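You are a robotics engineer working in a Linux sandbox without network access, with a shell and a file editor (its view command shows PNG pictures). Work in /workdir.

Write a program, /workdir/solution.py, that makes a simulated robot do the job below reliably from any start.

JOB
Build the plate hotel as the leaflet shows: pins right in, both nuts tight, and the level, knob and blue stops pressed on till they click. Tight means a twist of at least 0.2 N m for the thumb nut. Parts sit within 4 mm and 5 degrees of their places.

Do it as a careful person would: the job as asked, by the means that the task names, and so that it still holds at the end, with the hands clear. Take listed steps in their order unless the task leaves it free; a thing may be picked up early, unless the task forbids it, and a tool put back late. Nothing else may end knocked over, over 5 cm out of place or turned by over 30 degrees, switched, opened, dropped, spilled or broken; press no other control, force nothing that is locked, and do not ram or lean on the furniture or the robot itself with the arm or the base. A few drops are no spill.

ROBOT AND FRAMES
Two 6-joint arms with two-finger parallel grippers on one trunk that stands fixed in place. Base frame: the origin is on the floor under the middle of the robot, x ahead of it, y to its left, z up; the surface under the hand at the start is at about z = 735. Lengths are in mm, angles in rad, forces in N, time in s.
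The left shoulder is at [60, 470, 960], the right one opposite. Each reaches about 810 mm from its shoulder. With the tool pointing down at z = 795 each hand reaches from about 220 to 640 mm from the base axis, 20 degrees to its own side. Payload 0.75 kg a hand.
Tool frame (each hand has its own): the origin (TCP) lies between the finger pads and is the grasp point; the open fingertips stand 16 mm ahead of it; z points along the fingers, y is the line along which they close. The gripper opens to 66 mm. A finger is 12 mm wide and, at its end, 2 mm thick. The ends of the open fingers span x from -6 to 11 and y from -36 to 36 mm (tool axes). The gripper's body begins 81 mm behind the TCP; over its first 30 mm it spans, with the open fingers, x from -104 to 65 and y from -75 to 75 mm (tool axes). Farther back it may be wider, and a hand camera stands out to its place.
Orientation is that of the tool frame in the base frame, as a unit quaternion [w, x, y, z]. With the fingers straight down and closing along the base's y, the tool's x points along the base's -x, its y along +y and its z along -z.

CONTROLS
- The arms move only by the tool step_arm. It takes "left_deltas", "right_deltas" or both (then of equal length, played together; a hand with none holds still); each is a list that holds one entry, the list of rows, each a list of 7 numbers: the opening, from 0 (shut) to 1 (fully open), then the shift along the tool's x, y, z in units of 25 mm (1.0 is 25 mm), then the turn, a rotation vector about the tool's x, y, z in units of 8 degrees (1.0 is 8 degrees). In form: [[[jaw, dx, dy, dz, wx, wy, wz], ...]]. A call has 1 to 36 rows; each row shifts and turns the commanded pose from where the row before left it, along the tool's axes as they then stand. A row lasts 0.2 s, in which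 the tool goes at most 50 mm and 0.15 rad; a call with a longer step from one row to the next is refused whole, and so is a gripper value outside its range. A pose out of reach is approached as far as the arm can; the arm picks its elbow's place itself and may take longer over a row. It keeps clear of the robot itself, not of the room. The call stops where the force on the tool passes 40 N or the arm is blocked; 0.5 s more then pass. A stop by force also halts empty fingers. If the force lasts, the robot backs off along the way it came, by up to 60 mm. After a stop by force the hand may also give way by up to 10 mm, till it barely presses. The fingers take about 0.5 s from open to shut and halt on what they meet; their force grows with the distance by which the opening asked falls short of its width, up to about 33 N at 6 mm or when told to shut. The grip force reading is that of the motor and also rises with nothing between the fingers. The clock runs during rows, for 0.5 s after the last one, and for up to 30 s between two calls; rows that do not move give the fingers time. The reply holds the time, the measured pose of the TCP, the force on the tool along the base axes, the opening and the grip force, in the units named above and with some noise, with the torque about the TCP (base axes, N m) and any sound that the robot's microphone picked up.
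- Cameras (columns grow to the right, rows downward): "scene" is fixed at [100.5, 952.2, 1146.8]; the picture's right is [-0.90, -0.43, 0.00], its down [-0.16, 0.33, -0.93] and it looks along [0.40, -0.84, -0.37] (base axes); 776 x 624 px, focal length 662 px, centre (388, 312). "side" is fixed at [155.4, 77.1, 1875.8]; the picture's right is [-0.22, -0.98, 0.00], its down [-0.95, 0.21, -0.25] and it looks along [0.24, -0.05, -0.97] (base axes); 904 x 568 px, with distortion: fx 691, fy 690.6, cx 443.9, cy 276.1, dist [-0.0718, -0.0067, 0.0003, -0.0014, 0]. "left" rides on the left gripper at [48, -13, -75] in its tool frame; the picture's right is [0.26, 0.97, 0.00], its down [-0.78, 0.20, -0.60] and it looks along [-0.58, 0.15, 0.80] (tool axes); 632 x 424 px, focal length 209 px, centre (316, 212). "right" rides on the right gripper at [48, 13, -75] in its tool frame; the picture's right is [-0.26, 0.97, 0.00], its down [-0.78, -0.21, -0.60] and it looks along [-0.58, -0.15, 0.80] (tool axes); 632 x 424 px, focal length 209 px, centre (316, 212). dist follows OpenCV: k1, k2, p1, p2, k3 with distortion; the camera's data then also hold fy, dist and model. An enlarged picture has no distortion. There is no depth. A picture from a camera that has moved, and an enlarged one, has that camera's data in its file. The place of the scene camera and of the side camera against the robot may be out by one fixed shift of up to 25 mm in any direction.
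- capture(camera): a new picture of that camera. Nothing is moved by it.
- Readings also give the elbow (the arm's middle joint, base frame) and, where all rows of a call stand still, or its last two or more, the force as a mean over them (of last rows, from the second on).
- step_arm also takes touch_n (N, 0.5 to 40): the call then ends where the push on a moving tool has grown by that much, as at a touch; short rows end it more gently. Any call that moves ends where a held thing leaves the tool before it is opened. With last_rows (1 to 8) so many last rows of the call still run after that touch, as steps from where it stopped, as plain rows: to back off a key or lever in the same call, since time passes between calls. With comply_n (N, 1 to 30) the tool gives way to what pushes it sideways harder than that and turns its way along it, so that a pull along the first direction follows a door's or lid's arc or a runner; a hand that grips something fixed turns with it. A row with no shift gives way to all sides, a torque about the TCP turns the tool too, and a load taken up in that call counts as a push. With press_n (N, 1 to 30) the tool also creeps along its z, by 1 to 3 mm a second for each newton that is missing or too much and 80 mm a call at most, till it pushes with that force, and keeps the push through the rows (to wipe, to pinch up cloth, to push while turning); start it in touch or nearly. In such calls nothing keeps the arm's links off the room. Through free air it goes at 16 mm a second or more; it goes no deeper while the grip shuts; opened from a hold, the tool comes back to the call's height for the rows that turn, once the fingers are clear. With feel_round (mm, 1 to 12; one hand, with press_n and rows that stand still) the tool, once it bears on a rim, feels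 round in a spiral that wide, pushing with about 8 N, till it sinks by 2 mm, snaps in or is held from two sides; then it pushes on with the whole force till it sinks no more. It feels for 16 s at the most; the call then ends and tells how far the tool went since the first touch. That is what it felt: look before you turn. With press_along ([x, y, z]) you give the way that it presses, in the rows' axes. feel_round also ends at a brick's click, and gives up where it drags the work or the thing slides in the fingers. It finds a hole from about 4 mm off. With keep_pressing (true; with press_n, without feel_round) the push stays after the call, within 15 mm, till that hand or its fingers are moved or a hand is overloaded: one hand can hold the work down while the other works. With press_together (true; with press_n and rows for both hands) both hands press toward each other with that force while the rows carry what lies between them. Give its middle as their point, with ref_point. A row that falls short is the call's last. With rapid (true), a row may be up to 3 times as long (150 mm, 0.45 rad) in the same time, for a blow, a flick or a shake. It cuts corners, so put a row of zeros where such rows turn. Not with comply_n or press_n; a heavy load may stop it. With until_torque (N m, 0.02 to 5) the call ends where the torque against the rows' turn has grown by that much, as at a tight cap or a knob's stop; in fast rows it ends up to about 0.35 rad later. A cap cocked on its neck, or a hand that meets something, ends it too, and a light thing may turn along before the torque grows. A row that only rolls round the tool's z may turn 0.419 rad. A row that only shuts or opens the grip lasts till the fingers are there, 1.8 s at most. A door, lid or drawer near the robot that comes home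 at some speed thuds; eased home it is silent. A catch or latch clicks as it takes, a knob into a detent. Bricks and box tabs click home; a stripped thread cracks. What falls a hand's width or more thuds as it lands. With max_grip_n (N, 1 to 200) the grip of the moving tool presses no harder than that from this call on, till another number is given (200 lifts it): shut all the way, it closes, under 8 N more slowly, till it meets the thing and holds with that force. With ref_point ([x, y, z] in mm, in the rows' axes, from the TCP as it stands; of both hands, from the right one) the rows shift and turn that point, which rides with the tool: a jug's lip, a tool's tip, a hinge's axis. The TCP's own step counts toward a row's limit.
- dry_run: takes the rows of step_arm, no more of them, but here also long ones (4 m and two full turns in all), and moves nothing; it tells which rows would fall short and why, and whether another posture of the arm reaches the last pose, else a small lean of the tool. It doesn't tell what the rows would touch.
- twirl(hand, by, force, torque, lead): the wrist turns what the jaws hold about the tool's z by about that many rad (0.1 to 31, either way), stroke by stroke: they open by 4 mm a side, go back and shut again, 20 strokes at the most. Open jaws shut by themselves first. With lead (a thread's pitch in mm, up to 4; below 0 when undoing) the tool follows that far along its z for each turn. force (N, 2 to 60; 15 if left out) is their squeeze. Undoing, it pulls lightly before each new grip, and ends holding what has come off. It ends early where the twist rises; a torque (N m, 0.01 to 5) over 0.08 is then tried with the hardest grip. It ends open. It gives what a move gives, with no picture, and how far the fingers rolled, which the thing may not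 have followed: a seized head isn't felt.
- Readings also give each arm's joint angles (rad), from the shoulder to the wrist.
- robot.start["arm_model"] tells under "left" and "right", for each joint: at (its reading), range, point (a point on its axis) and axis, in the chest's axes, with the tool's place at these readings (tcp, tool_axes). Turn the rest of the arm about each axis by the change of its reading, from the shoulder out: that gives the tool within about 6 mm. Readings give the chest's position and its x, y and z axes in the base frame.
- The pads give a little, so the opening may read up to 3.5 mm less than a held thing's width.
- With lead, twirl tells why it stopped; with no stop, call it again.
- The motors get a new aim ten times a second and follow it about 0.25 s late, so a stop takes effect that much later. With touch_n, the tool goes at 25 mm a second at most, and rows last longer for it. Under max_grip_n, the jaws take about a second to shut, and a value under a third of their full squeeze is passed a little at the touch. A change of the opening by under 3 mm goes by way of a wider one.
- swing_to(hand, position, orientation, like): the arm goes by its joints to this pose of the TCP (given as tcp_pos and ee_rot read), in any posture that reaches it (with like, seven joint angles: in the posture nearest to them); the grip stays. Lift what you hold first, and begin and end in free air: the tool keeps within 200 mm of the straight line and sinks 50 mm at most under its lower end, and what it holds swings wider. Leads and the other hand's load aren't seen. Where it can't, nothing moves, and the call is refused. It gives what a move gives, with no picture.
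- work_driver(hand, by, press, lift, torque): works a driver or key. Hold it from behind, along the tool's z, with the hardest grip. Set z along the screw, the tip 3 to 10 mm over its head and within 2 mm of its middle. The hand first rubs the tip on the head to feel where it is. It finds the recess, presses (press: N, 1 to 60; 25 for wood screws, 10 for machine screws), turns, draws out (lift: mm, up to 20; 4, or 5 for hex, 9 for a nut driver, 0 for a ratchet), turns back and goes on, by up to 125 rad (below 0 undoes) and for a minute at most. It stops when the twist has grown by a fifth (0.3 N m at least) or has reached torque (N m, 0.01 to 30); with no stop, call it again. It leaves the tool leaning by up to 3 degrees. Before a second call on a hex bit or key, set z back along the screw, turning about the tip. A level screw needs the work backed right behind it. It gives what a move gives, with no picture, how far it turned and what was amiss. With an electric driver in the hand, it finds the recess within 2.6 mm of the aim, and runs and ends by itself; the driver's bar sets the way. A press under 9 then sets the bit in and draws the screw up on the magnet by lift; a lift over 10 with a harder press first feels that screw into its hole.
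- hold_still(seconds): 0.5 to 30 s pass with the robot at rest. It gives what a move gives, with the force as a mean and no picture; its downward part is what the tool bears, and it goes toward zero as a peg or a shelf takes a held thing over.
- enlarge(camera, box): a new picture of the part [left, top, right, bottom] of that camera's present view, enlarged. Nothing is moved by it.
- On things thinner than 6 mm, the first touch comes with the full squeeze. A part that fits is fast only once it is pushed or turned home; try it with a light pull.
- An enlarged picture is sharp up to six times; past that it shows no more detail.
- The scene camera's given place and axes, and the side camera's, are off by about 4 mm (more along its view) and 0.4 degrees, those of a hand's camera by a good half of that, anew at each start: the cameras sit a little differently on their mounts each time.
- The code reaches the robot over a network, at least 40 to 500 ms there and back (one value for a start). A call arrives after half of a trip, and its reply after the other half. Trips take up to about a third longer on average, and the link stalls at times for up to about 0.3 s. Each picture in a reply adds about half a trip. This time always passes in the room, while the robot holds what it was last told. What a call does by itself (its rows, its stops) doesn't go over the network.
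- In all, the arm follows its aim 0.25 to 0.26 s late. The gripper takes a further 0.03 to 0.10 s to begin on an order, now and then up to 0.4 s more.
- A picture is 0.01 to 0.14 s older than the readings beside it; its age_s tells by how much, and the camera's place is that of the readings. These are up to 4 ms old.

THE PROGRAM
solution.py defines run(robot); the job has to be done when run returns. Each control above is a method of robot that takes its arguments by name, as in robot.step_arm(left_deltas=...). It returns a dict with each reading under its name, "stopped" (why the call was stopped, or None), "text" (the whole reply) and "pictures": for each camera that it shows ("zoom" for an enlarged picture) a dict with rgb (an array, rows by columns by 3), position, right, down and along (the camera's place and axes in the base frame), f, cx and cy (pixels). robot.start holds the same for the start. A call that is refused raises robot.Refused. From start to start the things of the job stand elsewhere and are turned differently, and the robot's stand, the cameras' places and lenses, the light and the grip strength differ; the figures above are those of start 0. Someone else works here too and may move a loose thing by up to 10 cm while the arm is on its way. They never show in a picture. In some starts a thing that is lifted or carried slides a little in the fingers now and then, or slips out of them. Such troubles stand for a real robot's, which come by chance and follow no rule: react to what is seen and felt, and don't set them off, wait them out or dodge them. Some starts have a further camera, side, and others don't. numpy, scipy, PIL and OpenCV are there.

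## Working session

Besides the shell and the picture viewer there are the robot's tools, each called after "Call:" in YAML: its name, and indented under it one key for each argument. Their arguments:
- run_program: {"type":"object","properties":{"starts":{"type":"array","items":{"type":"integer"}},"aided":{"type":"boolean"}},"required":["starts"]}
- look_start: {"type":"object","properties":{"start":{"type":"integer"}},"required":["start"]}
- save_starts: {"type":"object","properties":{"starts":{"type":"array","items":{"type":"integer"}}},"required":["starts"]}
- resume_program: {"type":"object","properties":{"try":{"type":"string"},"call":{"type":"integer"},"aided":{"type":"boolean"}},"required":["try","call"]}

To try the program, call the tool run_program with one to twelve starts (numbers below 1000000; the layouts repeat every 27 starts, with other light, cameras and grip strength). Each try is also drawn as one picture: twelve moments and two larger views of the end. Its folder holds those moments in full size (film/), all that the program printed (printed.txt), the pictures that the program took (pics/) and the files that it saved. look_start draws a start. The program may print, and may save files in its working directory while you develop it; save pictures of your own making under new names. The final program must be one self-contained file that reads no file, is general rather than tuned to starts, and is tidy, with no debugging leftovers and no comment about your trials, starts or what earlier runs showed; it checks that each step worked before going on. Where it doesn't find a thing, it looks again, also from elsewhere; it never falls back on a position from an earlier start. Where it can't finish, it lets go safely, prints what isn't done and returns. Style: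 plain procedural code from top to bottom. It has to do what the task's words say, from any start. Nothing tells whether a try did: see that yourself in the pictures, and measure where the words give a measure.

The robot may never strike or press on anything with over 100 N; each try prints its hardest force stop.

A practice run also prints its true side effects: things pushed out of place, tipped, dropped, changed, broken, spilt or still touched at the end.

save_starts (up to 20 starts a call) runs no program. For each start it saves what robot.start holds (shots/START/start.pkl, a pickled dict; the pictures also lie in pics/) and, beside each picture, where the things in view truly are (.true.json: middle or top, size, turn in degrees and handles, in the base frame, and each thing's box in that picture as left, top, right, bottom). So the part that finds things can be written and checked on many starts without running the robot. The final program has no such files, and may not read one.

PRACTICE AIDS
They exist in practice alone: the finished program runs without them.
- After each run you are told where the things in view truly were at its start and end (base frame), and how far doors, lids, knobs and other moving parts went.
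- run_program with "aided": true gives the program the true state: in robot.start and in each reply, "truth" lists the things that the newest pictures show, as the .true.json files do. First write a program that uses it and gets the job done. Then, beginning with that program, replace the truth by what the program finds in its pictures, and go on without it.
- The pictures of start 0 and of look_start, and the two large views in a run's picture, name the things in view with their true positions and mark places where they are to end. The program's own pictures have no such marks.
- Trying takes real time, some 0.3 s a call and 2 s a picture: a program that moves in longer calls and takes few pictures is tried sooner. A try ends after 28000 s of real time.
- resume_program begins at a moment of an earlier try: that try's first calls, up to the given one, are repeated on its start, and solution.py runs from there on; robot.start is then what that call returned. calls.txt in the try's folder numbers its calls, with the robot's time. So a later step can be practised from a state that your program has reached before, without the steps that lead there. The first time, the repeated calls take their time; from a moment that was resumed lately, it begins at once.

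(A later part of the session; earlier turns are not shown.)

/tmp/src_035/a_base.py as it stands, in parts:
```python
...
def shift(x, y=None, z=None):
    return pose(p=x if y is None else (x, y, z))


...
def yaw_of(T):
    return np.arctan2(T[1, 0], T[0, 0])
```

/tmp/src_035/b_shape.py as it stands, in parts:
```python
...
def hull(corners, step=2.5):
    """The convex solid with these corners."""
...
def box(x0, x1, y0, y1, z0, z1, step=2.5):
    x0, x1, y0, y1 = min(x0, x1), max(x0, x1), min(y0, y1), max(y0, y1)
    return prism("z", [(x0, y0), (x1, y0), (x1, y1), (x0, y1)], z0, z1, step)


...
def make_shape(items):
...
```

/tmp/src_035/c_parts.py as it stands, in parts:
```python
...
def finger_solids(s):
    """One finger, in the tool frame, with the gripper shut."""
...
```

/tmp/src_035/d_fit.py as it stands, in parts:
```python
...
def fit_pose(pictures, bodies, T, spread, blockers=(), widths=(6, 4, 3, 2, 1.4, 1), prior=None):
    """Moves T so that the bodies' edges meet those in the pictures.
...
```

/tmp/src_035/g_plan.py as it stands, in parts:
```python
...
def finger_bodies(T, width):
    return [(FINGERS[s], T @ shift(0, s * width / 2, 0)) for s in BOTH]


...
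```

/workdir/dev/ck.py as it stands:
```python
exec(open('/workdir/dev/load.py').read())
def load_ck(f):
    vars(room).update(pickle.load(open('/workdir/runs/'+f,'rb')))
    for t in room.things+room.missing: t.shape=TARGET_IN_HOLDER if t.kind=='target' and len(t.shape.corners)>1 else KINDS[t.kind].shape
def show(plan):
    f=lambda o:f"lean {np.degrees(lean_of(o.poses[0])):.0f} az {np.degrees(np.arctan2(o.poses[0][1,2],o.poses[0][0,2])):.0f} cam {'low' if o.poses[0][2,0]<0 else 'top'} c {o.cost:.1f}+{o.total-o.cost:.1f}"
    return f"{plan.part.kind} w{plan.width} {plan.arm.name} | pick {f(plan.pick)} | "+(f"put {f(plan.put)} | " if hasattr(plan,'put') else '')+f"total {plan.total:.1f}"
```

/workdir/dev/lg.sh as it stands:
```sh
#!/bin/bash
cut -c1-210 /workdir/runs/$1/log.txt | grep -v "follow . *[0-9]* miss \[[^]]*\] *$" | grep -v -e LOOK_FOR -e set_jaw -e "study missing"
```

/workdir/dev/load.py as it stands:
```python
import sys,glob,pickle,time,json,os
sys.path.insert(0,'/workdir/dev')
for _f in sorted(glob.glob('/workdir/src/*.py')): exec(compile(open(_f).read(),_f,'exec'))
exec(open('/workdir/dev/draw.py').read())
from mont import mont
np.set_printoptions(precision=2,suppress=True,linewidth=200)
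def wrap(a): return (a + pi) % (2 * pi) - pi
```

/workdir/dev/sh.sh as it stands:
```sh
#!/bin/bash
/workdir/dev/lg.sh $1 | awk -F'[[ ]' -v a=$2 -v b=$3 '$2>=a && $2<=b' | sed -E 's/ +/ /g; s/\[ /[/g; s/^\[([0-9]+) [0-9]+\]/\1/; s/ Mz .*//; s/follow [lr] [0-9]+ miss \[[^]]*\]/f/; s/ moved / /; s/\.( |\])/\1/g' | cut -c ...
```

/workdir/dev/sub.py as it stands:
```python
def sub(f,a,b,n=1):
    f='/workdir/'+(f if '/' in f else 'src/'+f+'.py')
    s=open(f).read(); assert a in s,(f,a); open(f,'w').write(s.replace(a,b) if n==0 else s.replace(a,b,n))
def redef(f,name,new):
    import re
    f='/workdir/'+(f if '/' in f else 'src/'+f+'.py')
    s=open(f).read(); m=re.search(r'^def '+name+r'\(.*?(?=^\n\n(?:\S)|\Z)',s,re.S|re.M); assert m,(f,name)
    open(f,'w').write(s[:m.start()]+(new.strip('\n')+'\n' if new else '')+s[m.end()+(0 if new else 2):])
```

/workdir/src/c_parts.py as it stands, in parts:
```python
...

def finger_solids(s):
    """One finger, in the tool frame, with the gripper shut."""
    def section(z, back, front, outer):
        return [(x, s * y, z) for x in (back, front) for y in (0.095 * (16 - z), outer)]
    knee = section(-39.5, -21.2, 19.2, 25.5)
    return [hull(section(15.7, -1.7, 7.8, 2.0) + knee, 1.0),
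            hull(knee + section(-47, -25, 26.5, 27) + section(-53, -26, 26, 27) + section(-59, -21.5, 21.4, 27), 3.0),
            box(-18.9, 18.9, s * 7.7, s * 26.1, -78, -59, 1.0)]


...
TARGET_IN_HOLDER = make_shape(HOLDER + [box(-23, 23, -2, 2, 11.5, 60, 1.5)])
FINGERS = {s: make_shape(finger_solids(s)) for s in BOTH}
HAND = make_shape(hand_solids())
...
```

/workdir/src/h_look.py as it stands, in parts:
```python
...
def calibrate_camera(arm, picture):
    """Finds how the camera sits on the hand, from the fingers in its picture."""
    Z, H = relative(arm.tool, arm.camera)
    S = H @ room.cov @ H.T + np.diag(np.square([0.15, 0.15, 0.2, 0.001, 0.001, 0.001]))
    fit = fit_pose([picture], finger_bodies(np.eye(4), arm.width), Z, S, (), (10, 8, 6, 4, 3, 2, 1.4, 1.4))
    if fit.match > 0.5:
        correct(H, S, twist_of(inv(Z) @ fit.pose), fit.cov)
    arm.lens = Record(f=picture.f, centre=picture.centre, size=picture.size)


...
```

```bash
cd /workdir; cat > /tmp/e.py <<'E'
exec(open('/workdir/dev/sub.py').read())
redef('c_parts','finger_solids','''
def finger_shape(s):
    """One finger, in the tool frame, with the gripper shut. Only its tip and its long edges show well in pictures."""
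    def section(z, back, front, outer):
        return [(x, s * y, z) for x in (back, front) for y in (0.095 * (16 - z), outer)]
    knee = section(-39.5, -21.2, 19.2, 25.5)
    base = section(-47, -25, 26.5, 27) + section(-53, -26, 26, 27) + section(-59, -21.5, 21.4, 27)
    shape = make_shape([hull(section(15.7, -1.7, 7.8, 2.0) + knee, 1.0), hull(knee + base, 3.0),
                        box(-18.9, 18.9, s * 7.7, s * 26.1, -78, -59, 1.0)])
    shape.samples = shape.samples[(shape.samples[:, 2] > -30) | (np.abs(shape.samples[:, 5]) > 0.5)]
    return shape
''')
sub('c_parts','make_shape(finger_solids(s))','finger_shape(s)')
sub('h_look','''    fit = fit_pose([picture], finger_bodies(np.eye(4), arm.width), Z, S, (), (10, 8, 6, 4, 3, 2, 1.4, 1.4))
''','''    fingers, widths = finger_bodies(np.eye(4), arm.width), (10, 8, 6, 4, 3, 2, 1.4, 1.4)
    fit = max((fit_pose([picture], fingers, shift(step) @ Z, S, (), widths, Z)
               for step in itertools.product((-3, 3), repeat=3)), key=lambda fit: fit.score)
''')
E
python /tmp/e.py; bash dev/sh.sh 036_start64 134 250 | cut -c1-120 | grep -v "^[0-9]* f " | head -60
```

```text
134 see pin True [-0.7 0.3 -0.8] 0.4 n 111 0.90/104/2 0.89/104/2 0.89/103/2
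134 HAUL from [455 -34] -90.0 [(array([-60., 76]), 4, np.float64(22.0)), (array([138., -60]), 4, np.float64(0.0))]
137 see foot True [0.1 2 -0.1] 0.3 n 259 0.95/271/5 0.95/271/4 0.95/271/2
145 see foot True [1.2 -0.6 0.3] 0.2 n 295 0.79/264/3 0.79/263/2 0.80/266/2
151 play True [(array([-10., 10., 7]), array([0., 4., 2]), 28.8), (array([12., 2., -0]), array([15., -7., 2]), 31.1)]
152 relax None w 28.7 
153 relax None w 30.7 
159 see foot True [0.1 1.3 0.1] 0.3 n 262 0.94/272/2 0.94/272/2 0.95/287/1
159 HAULED to [401 -31] -93.0
159 PLAN upright@[496 -323] right -> [474 -94 749] | pick lean 22 az 94 cam low c 0.2+0.0 | put lean 68 az -3 cam top c 
163 see upright True [0.2 0.8 0.5] 0.2 n 359 0.90/295/1 0.90/295/1 0.90/295/1
166 GRASP True
169 see upright True [0 0 1.1] 0.3 n 303 0.84/240/4 0.84/241/1 0.84/241/0
169 TAKE True
170 CARRY True
172 see upright True [0 -0 -0.2] 0.2 n 303 0.82/228/2 0.82/229/1 0.83/229/0
172 see foot False [0 0 0] 0.0 n 124 0.03/4/1 0.01/7/1 0.10/8/7
174 see upright True [0 -0 -0.1] 0.1 n 302 0.81/228/1 0.82/228/0 0.82/227/0
174 see foot False [-0 -0 -0] 0.0 n 124 0.03/3/1 0.01/2/6 0.37/14/28
176 SEARCH_ROUND upright [466 -92 921]
179 not found upright
182 not found upright
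185 not found upright
185 SEARCH_ROUND done False
185 GIVE_UP None
188 see foot False [0 0 -0] 0.0 n 456 0.11/81/9 0.15/95/5 0.15/109/3
196 SEARCH_ROUND foot [401 -30 762]
199 not found upright
202 not found upright
205 not found upright
205 SEARCH_ROUND done False
205 LOOK_AGAIN None
208 not found upright
211 not found upright
214 not found upright
217 not found upright
220 FOUND upright [559 -142 760] up [-0 -0 1] yaw -94
223 FOUND upright [558 -142 761] up [-0 -0 1] yaw -94
223 MAKE_SURE upright True
249 PLAN upright@[558 -141] right -> [546 -226 742] | pick lean 7 az -0 cam low c 0.1+1.4 | put lean 8 az -94 cam low c 
```

```bash
cd /workdir; cat > dev/mover.py <<'E'
exec(open('/workdir/dev/ck.py').read())
import re
for d in sorted(sum([glob.glob(f'runs/{a}') for a in sys.argv[1:]],[])):
    cks=sorted(int(re.findall(r'ck_(\d+)',f)[0]) for f in glob.glob(f'{d}/ck_*.pkl'))
    if len(cks)<5: continue
    L=open(d+'/log.txt').read().split('\n');last={};out=[];pc=0
    for c in cks:
        r=pickle.load(open(f'{d}/ck_{c}.pkl','rb'))
        seg=[l for l in L if l and pc<int(l[1:].split()[0])<=c]
        for t in r['things']:
            if t.parent is None and t.kind not in('stand','leaflet','holder'):
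                k=t.slot.start;p=t.local[:3,3];y=yaw_of(t.local)
                if k in last and norm(p-last[k][0])>14 and not any('HAULED' in l or 'TEST DROP' in l for l in seg) and not (any('GRASP True' in l for l in seg) and t.kind!='foot' and any(f'see {t.kind}' in l for l in seg) and any('TAKE True' in l for l in seg)):
                    out.append(f'{t.kind}@{pc}:{norm(p-last[k][0]):.0f}mm/{np.degrees(wrap(y-last[k][1])):.0f}')
                last[k]=p.copy(),y
        pc=c
    print(d[5:],len(cks),*out[:8])
E
python dev/mover.py '036_*' '035_*' '031_*' '030_*' '029_*' 2>&1 | cut -c1-150
```

```text
030_start0 37
030_start11 27
030_start12 26
030_start15 31
030_start16 31
030_start18 22
030_start19 30 upright@63:54mm/0
030_start20 30
030_start21 20
030_start24 24
030_start25 25 nut@375:72mm/1
030_start9 25 nut@249:59mm/13
031_start22 26 upright@85:41mm/3
031_start26 30 upright@64:69mm/-0
031_start27 37
031_start28 33
031_start36 30 upright@32:65mm/1
031_start38 47 nest@1150:89mm/0
031_start42 24 upright@276:84mm/-1
031_start48 9 bar@237:79mm/-2
035_start29 37 upright@89:79mm/1
035_start31 31
035_start34 32 bar@258:99mm/-0
035_start35 32
035_start37 28
035_start40 40 nest@884:66mm/-1
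036_start54 37
036_start55 31
036_start56 35
036_start64 20 foot@159:51mm/1
036_start65 46 bar@54:71mm/0
036_start69 38
036_start73 59
036_start74 45
```

```bash
cd /workdir; ls; wc -l src/*; cat src/k_work.py
```

```text
data
dev
pics
runs
shots
solution.py
src
start0
v
    88 src/a_base.py
   144 src/b_shape.py
   140 src/c_parts.py
   160 src/d_fit.py
   111 src/e_track.py
   202 src/f_arm.py
   183 src/g_plan.py
   145 src/h_look.py
   267 src/i_find.py
   257 src/j_grip.py
   412 src/k_work.py
    76 src/l_nut.py
   149 src/m_site.py
    91 src/z_run.py
  2425 total
# ---------------------------------------------------------------- keeping track of things that stray

def play_of(thing):
    """The covariance by which the thing may stray without being noticed."""
    if thing.parent is None:
        return spread_at(upright_frame(thing), [1.5, 1.5, 0.05, 0.001, 0.001, 0.015])
    if any(thing.parent is arm.tool for arm in room.arms):
        return spread_at(inv(thing.local) @ shift(PAD), [1.5, 0.1, 1.5, 0.006, 0.06, 0.006])
    spread = [0.3, 0.4, 0.2, 0.015, 0.008, 0.012] if thing.kind == "upright" else [0.4, 0.4, 0.6, 0.015, 0.015, 0.015]
    return spread_at(shift(leading_end(thing.kind)), spread)


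def stray(thing, scale):
    """Lets the thing stray by so many times its play: from where it was, or about its home if it has one."""
    kept = 1
    if thing.built and thing.home is not None:
        kept = np.sqrt(max(1 - scale ** 2, 0))
        thing.local = blend(thing.home, thing.local, kept)
    loosen(thing, play_of(thing) * scale ** 2, kept)


def belief():
    return room.cov.copy(), [t.local for t in room.things]


def believe(state):
    room.cov = state[0].copy()
    for thing, local in zip(room.things, state[1]):
        thing.local = local


def follow_up(arm, pictures, thing, least=0.6):
    """Observes a thing that may have strayed, and takes it to have strayed no more than it must."""
    before, fits = belief(), []
    for scale in (0.08, 1, 3.5):
        for loose in [t for t in room.things if rides_on(thing, t)]:
            stray(loose, scale)
        fit = fit_thing(arm, pictures, thing, thorough=scale > 1)
        fit.state = belief()
        believe(before)
        if fit.count < 12 and scale < 1:
            return None
        if fit.match >= least and fit.surprise < 25:
            fits.append(fit)
    for fit in fits:
        if fit.score + 4 > 0.96 * max(other.score for other in fits):
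            believe(fit.state)
            correct(fit.H, fit.S, fit.change, fit.cov)
            return True
    return False


def lies_reversed(arm, pictures, thing):
    """Whether a loose thing fits the pictures better end for end; if so, that is taken in."""
    long = thing.kind in ("nest", "upright", "pin")
    if thing.parent is not None or not (long or (thing.fallen and thing.kind in ("stop", "level"))):
        return False
    before, fits, middle = belief(), [], shift(middle_of(thing.shape))
    for angle in 0, pi:
        flip = rot_z(angle) if thing.kind in ("nest", "pin") else rot_y(angle)
        set_on_table(thing, place(thing) @ middle @ pose(flip) @ inv(middle), 12 if long else 2)
        fits.append((fit_thing(arm, pictures, thing, thorough=long), belief()))
        believe(before)
    (straight, _), (fit, state) = fits
    if fit.match < 0.75 or (fit.match < straight.match + 0.07 if long else fit.proof < straight.proof + 4):
        return False
    believe(state)
    correct(fit.H, fit.S, fit.change, fit.cov)
    return True


def look_at(arm, thing, margin=12):
    """Whether the thing shows about where and how it is believed to be; None if that is out of sight."""
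    pictures = look_over(arm, apply(place(thing), skin_of(thing.shape)), margin)
    return follow_up(arm, pictures, thing) and not lies_reversed(arm, pictures, thing)


def search_round(arm, thing, point):
    """Looks for a missing thing that may have fallen from this point."""
    thing.fallen = thing.kind != "foot" and thing.shape is not TARGET_IN_HOLDER
    for distance, leans, across in (370, (0, 15, 30), EY), (370, (0, 15, 30), EX), (300, (45, 60), None):
        if thing in room.missing and go_and_view(arm, (*point[:2], TABLE), distance, leans, across):
            study(arm, (*point[:2], 320))


def look_again(arm, thing):
    """Looks for a thing that has just been missed: where it was, then on the table round that."""
    middle = centre_of(thing)
    for distance, leans in (200, (0, 15, 30, 45)), (330, (0, 15, 30)), (260, (30, 45)):
        if go_and_view(arm, middle, distance, leans):
            if thing in room.things and look_at(arm, thing):
                return
            if not thing.built and thing in room.things:
                lose(thing)
            if (thing in room.missing and find_in_view(arm, shoot_clear_half(arm), thing, (*middle[:2], 170))
                    and make_sure(arm, thing)):
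                return
    if thing in room.things:
        lose(thing)
    search_round(arm, thing, middle)


# ---------------------------------------------------------------- taking a part

def steer(arm, goal, point=PAD, tolerance=0.7, tries=3):
    """Brings the tool to the goal, till this point of it is within the tolerance."""
    for _ in range(tries):
        if norm(apply(goal, point) - apply(place(arm.tool), point)) > tolerance and not glide(arm, goal):
            return False
    return True


def holds(arm, width):
    return max(width - 5, 1.2) < arm.width < width + 4


def reach_for(hand, thing, grip, approach):
    """Comes by these joint angles and shuts the fingers on the thing. Backs away and looks if that fails."""
    arm = hand.arm
    arm.jaw = min(hand.opening, OPEN)
    if not travel(arm, approach):
        return False
    seen = look_at(arm, thing)
    if seen or (seen is None and thing.fallen):
        goal = place(thing) @ grip
        if glide(arm, goal @ shift(0, 0, -12), 14) and steer(arm, goal, PAD, 1.2):
            set_jaw(arm, 0)
            if holds(arm, hand.width):
                return True
        let_go(arm, hand.opening)
        if look_at(arm, thing):
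            return False
    look_again(arm, thing)
    return False


def let_go(arm, opening):
    """Opens the fingers, leaves what they held where it is and backs away."""
    set_jaw(arm, opening - 2)
    T = place(arm.tool)
    return any(glide(arm, shift(0, 0, up) @ T @ shift(0, 0, -back))
               for back, up in ((50, 0), (30, 0), (20, 20), (0, 25)))


def grasp(plan, approach):
    """Grips the part where it is; the fingers centre and square it between them."""
    arm, part, grip, room.heard = plan.arm, plan.part, plan.pick.squared, ""
    park(other_arm(arm))
    if not reach_for(plan, part, plan.pick.grip, approach):
        return False
    if part.shape is TARGET_IN_HOLDER:
        add_thing("holder", None, place(part))
        part.shape = KINDS["target"].shape
    hand_over(part, arm.tool)
    part.built, part.local = False, part.local @ plan.pick.grip @ inv(grip)
    pads = inv(part.local) @ shift(PAD)
    loosen(part, spread_at(pads, [0.3, 2.5, 0.3, 0.04, 0.01, 0.06]))
    measure(part, arm.tool, inv(grip), spread_at(pads, [30, 0.15, 30, 0.006, 1, 0.006]))
    return True


def take(plan):
    """Grips and lifts the part. One that is then held, but not seen where it should be, is put back."""
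    if not grasp(plan, plan.pick.path[1]):
        return False
    arm, part, low = plan.arm, plan.part, place(plan.arm.tool)
    glide(arm, shift(plan.pick.poses[2][:3, 3] - plan.pick.poses[0][:3, 3]) @ low)
    if look_at(arm, part, 8):
        return True
    set_jaw(arm, 0, 3)
    if part.kind == "target" or not holds(arm, plan.width) or look_at(arm, part, 8) is not False:
        return True
    glide(arm, low)
    hand_over(part, None)
    let_go(arm, plan.opening)
    look_again(arm, part)
    return False


# ---------------------------------------------------------------- fitting a part

SNAP_FITS = "knob", "stop", "level"


def tool_at(plan, offset):
    """The tool's pose that holds the part at this offset from its seat."""
    return seat_pose(plan.seat) @ shift(offset) @ plan.put.symmetry @ inv(plan.part.local @ plan.pick.symmetry)


def offset_of(plan):
    """Where the part's leading end is, from where it belongs."""
    tip = leading_end(plan.part.kind)
    return apply(inv(seat_pose(plan.seat)) @ place(plan.part), tip) - tip


def still_out(plan):
    return -offset_of(plan) @ plan.seat.way


def way_in_hand(plan):
    return (inv(place(plan.arm.tool)) @ seat_pose(plan.seat))[:3, :3] @ plan.seat.way


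def has_snapped(plan):
    """Whether a snap fit has clicked since it was gripped, and has not popped out since."""
    return plan.seat.kind in SNAP_FITS and max(map(room.heard.rfind, ("snap", "click"))) > room.heard.rfind("pop")


def has_entered(plan):
    inside = still_out(plan) < plan.seat.depth - 3 and norm(np.cross(offset_of(plan), plan.seat.way)) < 6
    return inside or has_snapped(plan)


def is_home(plan):
    """Whether the part is right in and square; a long one must not be turned aside either."""
    kind, way = plan.seat.kind, plan.seat.way
    tilt = turn_vector(inv(seat_pose(plan.seat) @ plan.put.symmetry @ inv(plan.pick.symmetry)) @ place(plan.part))
    aside = {"nest": 2.3, "upright": 6, "bar": 6, "post": 6, "target": 6}.get(kind, 360)
    return (norm(offset_of(plan)) < 4 and still_out(plan) < 2.5
            and norm(np.cross(tilt, way)) < radians(6) and abs(tilt @ way) < radians(aside))


def look_at_fit(plan):
    """Looks at the part's leading end and at the mouth of its seat. False if either isn't there."""
    arm, part, seat = plan.arm, plan.part, plan.seat
    tip = leading_end(part.kind)
    points = [apply(place(part), tip), apply(seat_pose(seat), tip - seat.depth * seat.way)]
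    pictures = look_over(arm, points, np.clip(norm(part.shape.hi - part.shape.lo) / 1.5, 22, 34))
    return False not in [follow_up(arm, pictures, thing) for thing in (part, seat.parent)]


def search_pattern(way):
    """Offsets across the way, from the middle outward."""
    a, b = [axis for axis in np.eye(3) if axis @ way == 0]
    rings = (0, 3), (1.2, 5), (2.3, 4)
    return [r * (a * cos(2.4 * k + r) + b * sin(2.4 * k + r)) for r, count in rings for k in range(count)]


def sink_to_mouth(plan, aside):
    """Brings the part just short of the mouth in short steps, so that no joint turns back."""
    seat, corrections = plan.seat, 0
    for _ in range(6):
        above = still_out(plan) - seat.depth
        corrections += above < 4.5
        if corrections > 2 or (corrections and norm(np.cross(offset_of(plan) - aside, seat.way)) < 0.7):
            break
        height = min(above - 0.3, max(3.5, 0.55 * above))
        glide(plan.arm, tool_at(plan, aside - seat.way * (seat.depth + height)))


def enter(plan, aside, feel):
    """Tries to bring the part's leading end into the mouth of its seat, if need be by feel.

    Returns by how much it drifted aside on the way.
    """
    arm, seat, drift = plan.arm, plan.seat, np.zeros(3)
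    glide(arm, tool_at(plan, aside - seat.way * (seat.depth + 11)))
    look_at_fit(plan)
    sink_to_mouth(plan, aside)
    if holds(arm, plan.width):
        shove(arm, line_to(arm, tool_at(plan, aside - seat.way * (seat.depth - 6.5)), 2.5))
        if not has_entered(plan):
            drift = np.cross(seat.way, np.cross(offset_of(plan) - aside, seat.way))
            relax(arm)
            if feel:
                command(arm, [arm.aim], press_n=3, feel_round=3, press_along=way_in_hand(plan).tolist())
                stand_easy(arm)
        look_at_fit(plan)
    return drift


def push_along(plan, newtons):
    force = way_in_hand(plan) * newtons
    press(plan.arm, np.r_[force, np.cross(PAD, force)])


def push_home(plan):
    """Slides the entered part to the end of its way and presses it there.

    A snap fit is pressed till it clicks, and lightly from then on, since it comes off at a slight pull.
    """
    arm, seat = plan.arm, plan.seat
    if not has_snapped(plan):
        shove(arm, line_to(arm, tool_at(plan, seat.way * 2), 5))
    for newtons in (8, 13, 18, 23, 27) if seat.kind in SNAP_FITS else (seat.force,):
        if not has_snapped(plan):
            push_along(plan, newtons)
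    if seat.kind in SNAP_FITS:
        push_along(plan, 4)
    else:
        relax(arm)
    if not has_snapped(plan):
        look_at_fit(plan)
    return has_snapped(plan) if seat.kind in SNAP_FITS else is_home(plan)


def can_go_on(plan):
    """Whether the part is still held, and so that the hand can bring it home."""
    q = joints_for(plan.arm, tool_at(plan, 2 * plan.seat.way))
    return (holds(plan.arm, plan.width) and q is not None
            and gap(arm_bodies(plan.arm, q, plan.width)[2:4], all_but([plan.part]), 2) >= 2)


def insert(plan):
    """Brings the held part home from the stage, or from where it already is; else takes it back to the stage.

    A snap fit that is in but has twice not clicked is left there, to be gripped anew.
    """
    arm, seat = plan.arm, plan.seat
    drift, pushes = np.zeros(3), 0
    for count, aside in enumerate(search_pattern(seat.way)):
        if can_go_on(plan) and (count or not has_entered(plan)):
            feel = count in (5, 9) and len(KINDS[seat.kind].turns) == 24
            drift = enter(plan, aside - 0.6 * np.clip(drift, -2, 2), feel)
        if not can_go_on(plan):
            break
        pushes += has_entered(plan)
        if has_entered(plan) and (push_home(plan) or (pushes > 1 and is_home(plan))):
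            return True
    if holds(arm, plan.width):
        for step in seat.way * min(still_out(plan) - seat.depth - 8, 0), seat.stage + seat.way * (seat.depth + 8):
            glide(arm, shift(seat_pose(seat)[:3, :3] @ step) @ place(arm.tool))
    return False


def carry(plan):
    """Takes the held part to the stage of its seat."""
    for _ in range(3):
        stage = joints_for(plan.arm, tool_at(plan, plan.seat.stage))
        if holds(plan.arm, plan.width) and stage is not None and travel(plan.arm, stage):
            return holds(plan.arm, plan.width)
    return False


def release(plan):
    """Leaves the part in its seat, and looks whether it stays there."""
    arm, part, seat = plan.arm, plan.part, plan.seat
    hand_over(part, seat.parent)
    part.built, part.plan = seat.parent is not None, plan
    home = seat.home @ plan.put.symmetry @ inv(plan.pick.symmetry)
    if part.built:
        part.home = None if part.kind == "nut" else home
        loosen(part, play_of(part))
        measure(part, seat.parent, home, play_of(part))
    else:
        set_on_table(part, shift(*part.local[:2, 3] - home[:2, 3], 0) @ home, 3)
    let_go(arm, plan.opening)
    part.fast = has_snapped(plan)
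    if not look_at(arm, part):
        look_again(arm, part)


def set_down(plan):
    """Lowers the held part onto its spot on the table."""
    arm, way = plan.arm, plan.seat.way
    look_at(arm, plan.part, 8)
    steer(arm, tool_at(plan, -4 * way))
    shove(arm, line_to(arm, tool_at(plan, 3 * way), 3))
    relax(arm)
    release(plan)


def give_up(plan):
    """Gets rid of a part that did not go in: puts it on the table, or looks where it has fallen."""
    arm, part = plan.arm, plan.part
    if holds(arm, plan.width):
        room.letdowns += [plan.pick.poses[0], plan.put.poses[0]]
        held = Record(**{**vars(plan), "grip": inv(part.local @ plan.pick.symmetry), "total": 0})
        obstacles = gather(surroundings(arm))
        downs = filter(None, (with_put(held, spot, obstacles, 3) for spot in free_spots(part)))
        for down in itertools.islice(downs, 8):
            if holds(arm, plan.width) and carry(down):
                return set_down(down)
    hand_over(part, None)
    lose(part)
    let_go(arm, plan.opening)
    search_round(arm, part, centre_of(part))


def fit_in(plan):
    """Inserts the held part and lets go of it. One that slips there may have stayed in the seat."""
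    if insert(plan) or not holds(plan.arm, plan.width):
        release(plan)
    else:
        give_up(plan)


def move_part(plan):
    """Takes a part to its seat, or to a spot on the table."""
    if not take(plan):
        room.letdowns.append(plan.pick.poses[0])
    elif not carry(plan):
        give_up(plan)
    elif plan.seat.parent is None:
        set_down(plan)
    elif look_at_fit(plan) or look_at_fit(plan):
        fit_in(plan)
    else:
        give_up(plan)
        look_again(plan.arm, things_of("foot")[0])


def press_in_again(part):
    """Grips a part that is in its seat and pushes it home once more.

    A snap fit that is home, and makes no sound under the full force, has clicked unheard before.
    """
    plan = part.plan
    approach = joints_for(plan.arm, place(part) @ plan.pick.grip @ shift(0, 0, -50))
    if approach is not None and grasp(plan, approach):
        fit_in(plan)
        part.fast = part.built and (part.fast or (is_home(plan) and "pop" not in room.heard))
```

```bash
cd /workdir; cat src/m_site.py src/z_run.py
```

```text
# ---------------------------------------------------------------- making room
# The hands can build the hotel only with its front toward them, and cannot reach behind its tower.

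SITE, NEAR_SITE = [pose(rot_z(-pi / 2), (x, -30, TABLE)) for x in (440, 398)]
LAG = 0.11
PLATE = make_shape([box(-165, 165, -100, 100, 0, 55, 8)])
TOWER = make_shape([box(-90, 90, 55, 95, 0, 240, 8)])
SHELVES = make_shape([box(-110, 110, -105, 55, 0, 165, 8)])


def stands_well(foot, site):
    miss = twist_of(inv(site) @ place(foot))
    return abs(miss[0]) < 75 and -60 < miss[1] < 35 and abs(miss[5]) < 0.12


def way_of(foot, site):
    """The poses by which the foot is drawn near, then to the middle, and then turned.

    The turn ends LAG beyond the site, since the soft arms trail by that much.
    """
    T, way = place(foot), []
    beyond = site @ pose(rot_z(np.copysign(LAG, yaw_of(inv(T) @ site))))
    stops = [T, pose(T[:3, :3], (site[0, 3], *T[1:3, 3])), pose(T[:3, :3], (*site[:2, 3], T[2, 3])), site, beyond]
    for A, B in zip(stops, stops[1:]) if not stands_well(foot, site) else ():
        move = twist_of(inv(A) @ B)
        count = int(max(norm(move[:3]) / 15, norm(move[3:]) / 0.1))
        way += [blend(A, B, (k + 1) / count) for k in range(count)]
    return way


def loose_parts():
    """The parts that may be moved about on the table, the largest first."""
    return sorted((t for t in room.things if t.kind in KIT and t.kind not in ("foot", "leaflet", "target")
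                   and t.parent is None), key=lambda t: -np.prod(t.shape.hi - t.shape.lo))


def can_be_taken(part, site):
    """Whether a hand that reaches the part's seat will get at the part when its turn comes."""
    hands = {"post": ["right"], "level": ["left"]}.get(part.kind, ["left", "right"])
    built = {"upright": [], **dict.fromkeys(("pin", "bar", "nut", "knob"), [TOWER])}.get(part.kind, [TOWER, SHELVES])
    obstacles = gather([(shape, site) for shape in [KINDS["foot"].shape] + built]
                       + [body_of(t) for t in room.things if t.kind in ("stand", "leaflet", "target")])
    return any(plan.arm.name in hands for plan in all_picks(part, obstacles, 2.7))


def put_aside(part, lies_badly):
    """Takes the part to a free spot where it does not lie badly. False if there is no way to."""
    obstacles = all_but([part])
    picks = best_picks(part, obstacles)
    spots = (spot for spot in free_spots(part) if picks and not lies_badly(lying_at(part, spot)))
    plans = filter(None, (complete(picks, with_put, spot, obstacles) for spot in itertools.islice(spots, 150)))
    plans = by_cost(itertools.islice(plans, 3))
    if plans:
        move_part(plans[0])
    return bool(plans)


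def clear_around(parts, site):
    """Moves one neighbour away from these parts."""
    near = gather([body_of(part) for part in parts])

    def distance(other):
        return gap([body_of(other)], near, 90)
    return any(put_aside(other, lambda t: distance(t) < 90 or not can_be_taken(t, site))
               for other in sorted(loose_parts(), key=distance) if other not in parts and distance(other) < 90)


def hauls_for(arm, foot, way):
    """The grips on the foot by which the arm can follow the start of the way."""
    found = []
    for grip, width in grips_of("foot"):
        path = []
        for T in [place(foot) @ grip @ shift(0, 0, -BACK_OFF)] + [T @ grip for T in [place(foot)] + way[:12]]:
            q = joints_for(arm, T)
            if q is None or awkwardness(q) > 0.9 or (path and np.abs(q - path[-1]).max() > 0.6):
                break
            path.append(q)
        if len(path) > 2 and lean_of(grip) < radians(55):
            found.append(Record(arm=arm, grip=grip, width=width, opening=width + SPARE, path=path,
                                point=apply(grip, PAD)))
    return found


def plan_haul(foot, way, obstacles):
    """A grip for each hand, far apart, with which both follow the way for long; or none."""
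    def merit(pair):
        lever = min(norm(pair[0].point - pair[1].point), 220)
        shallow = sum(hand.point[2] < 22 for hand in pair)
        return min(len(hand.path) - 2 for hand in pair) * lever ** 2 * (lever > 100) / (
            1 + 3 * shallow + sum(0.3 * lean_of(hand.grip) ** 2 for hand in pair))

    def is_clear(pair):
        for angles in zip(*[hand.path for hand in pair]):
            left, right = [arm_bodies(hand.arm, q, hand.opening) for hand, q in zip(pair, angles)]
            if gap(left, gather(right), 25) < 25 or gap(left[:4] + right[:4], obstacles, 8) < 8:
                return False
        return True
    pairs = sorted(itertools.product(*[hauls_for(arm, foot, way) for arm in room.arms]), key=merit, reverse=True)
    return next((pair for pair in pairs if merit(pair) > 0 and is_clear(pair)), ())


def haul(foot, hands):
    """Grips the foot with both hands and slides it over the table."""
    holding = []
    for hand in hands:
        if reach_for(hand, foot, hand.grip, hand.path[0]):
            holding.append(hand)
    if len(holding) == 2:
        count = min(len(hand.path) for hand in hands)
        paths = [np.linspace(a, b, 3)[1:] for hand in hands
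                 for a, b in zip([hand.arm.q] + hand.path[2:count], hand.path[2:count])]
        play([(hand.arm, aims_for(hand.arm, path)) for hand, path in zip(hands, np.reshape(paths, (2, -1, 6)))])
        for hand in hands:
            relax(hand.arm)
        now, own = [apply(place(hand.arm.tool), PAD) for hand in hands], [hand.point for hand in hands]
        R = rot_z(np.arctan2(*(now[1] - now[0])[1::-1]) - np.arctan2(*(own[1] - own[0])[1::-1]))
        set_on_table(foot, pose(R, (*(np.mean(now, 0) - R @ np.mean(own, 0))[:2], TABLE)), 5)
    for hand in holding:
        let_go(hand.arm, hand.opening)
    if not look_at(hands[0].arm, foot):
        look_again(hands[0].arm, foot)


def make_room(foot, site):
    """Brings the foot to where it can be worked on, and first every part out of its way and into reach.

    If a part is hemmed in behind the foot, the foot is drawn nearer.
    """
    def lies_badly(part, margin=22):
        return gap([body_of(part)], swept, margin) < margin or not can_be_taken(part, site if way else place(foot))
    for _ in range(45):
        if not look_for(["foot"]):
            return False
        way = way_of(foot, site)
        hands = plan_haul(foot, way, all_but([foot]))
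        wanted = hands or plan_haul(foot, way, all_but([foot] + loose_parts()))
        swept = gather([(PLATE, T) for T in way] + [body for hand in wanted for q in hand.path
                                                    for body in arm_bodies(hand.arm, q, hand.opening)[:4]])
        strays = [part for part in loose_parts() if lies_badly(part, 8)]
        if any(put_aside(part, lies_badly) for part in strays):
            continue
        hemmed_in = [part for part in strays if not best_picks(part, all_but([part]))]
        if hands:
            haul(foot, hands)
        elif not (hemmed_in and clear_around(hemmed_in, place(foot))):
            if hemmed_in and site is SITE:
                make_room(foot, NEAR_SITE)
            break
    return stands_well(foot, SITE)
# ---------------------------------------------------------------- the job

def set_up(robot):
    vars(room).update(robot=robot, cov=np.zeros((0, 0)), nodes=[], things=[], missing=[], heard="", letdowns=[],
                      chance=np.random.RandomState(0), verbose=0)
    stand = add_thing("stand", None, np.eye(4), [0.1, 0.1, 12, 0.002, 0.002, 0.001])
    room.arms = [add_arm(name, stand, robot.start) for name in ("left", "right")]
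    for arm in room.arms:
        calibrate_camera(arm, make_picture(robot.start["pictures"][arm.name]))
    for kind, count in KIT.items():
        for _ in range(count):
            lose(add_thing(kind, None, np.eye(4)))
    next(t for t in room.missing if t.kind == "target").shape = TARGET_IN_HOLDER


def part_in(seat):
    return next((t for t in things_of(seat.kind, True)
                 if t.parent is seat.parent and norm(t.local[:3, 3] - seat.local[:3, 3]) < 25), None)


def is_done(part):
    """Whether a part that has been put in needs no more work."""
    return part.fast if part.kind in ("nut", *SNAP_FITS) else is_home(part.plan)


def advance(parts, seats):
    """Makes the next move toward filling the seats, with a fallen part first. False if there is none."""
    fallen, site = [part for part in parts if part.fallen], place(things_of("foot")[0])
    plan = (fallen and plan_next(fallen, seats)) or plan_next(parts, seats)
    if plan:
        move_part(plan)
    return (bool(plan) or any(put_aside(part, lambda t: not can_be_taken(t, site)) for part in fallen)
            or clear_around(parts, site))


def fill(seats):
    """Fits a part into each of the seats. Returns whether that worked."""
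    kind = seats[0].kind
    for _ in range(8 * len(seats)):
        unfinished = [part for part in map(part_in, seats) if part and not is_done(part)]
        empty = [seat for seat in seats if not part_in(seat)]
        if unfinished:
            (screw_down if kind == "nut" else press_in_again)(unfinished[0])
        elif empty:
            look_for([kind, "foot"])
            if not (things_of("foot") and things_of(kind) and advance(things_of(kind), empty)):
                return False
        else:
            return True
    return False


def steps():
    """The leaflet's steps: for each a name and the seats to fill."""
    foot = things_of("foot")[0]
    yield "uprights", [make_seat("upright", foot, (x, 75.8, 14), 40, 8) for x in (-60, 60)]
    pins = [make_seat("pin", foot, (x, 61.8, 34), 29, 8, EY) for x in (-60, 60)]
    yield "pins", pins
    yield "tie bar", [make_seat("bar", foot, (0, 75.8, 199.2), 23, 5)]
    uprights = things_of("upright", True)
    yield "thumb nuts", [make_seat("nut", upright, (0, 0, NUT_DOWN + 6.8), 6, 3) for upright in uprights]
    yield "knob", [make_seat("knob", things_of("bar", True)[0], (0, 0, 10), 12, 20)]
    for pin in things_of("pin", True):
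        press_in_again(pin)
    yield "pins", pins
    for name, height in ("lower", 49.9), ("upper", 120.2):
        nests = [make_seat("nest", u, (0, -93.1, height), 21.8, 4, aside=-25 * EY) for u in uprights]
        yield name + " nests", nests
        yield name + " stops", [make_seat("stop", part_in(nest), (0, -74.6, 29.8), 10, 20) for nest in nests]
        yield name + " nests", nests
    yield "post", [make_seat("post", foot, (138, -59.8, 14), 16, 10)]
    yield "level", [make_seat("level", foot, (-135.3, -59.8, 14), 6, 20)]
    yield "camera target", [make_seat("target", things_of("post", True)[0], (0, 0, 44), 14, 4)]


def build():
    if not (things_of("foot") and make_room(things_of("foot")[0], SITE)):
        print("Not done: the foot could not be found or brought into reach, and nothing is built.")
        return
    for name, seats in steps():
        if not fill(seats):
            print("Not done:", name, "and the steps after it.")
            return


def run(robot):
    set_up(robot)
    survey()
    build()
    for arm in room.arms:
        park(arm)
```

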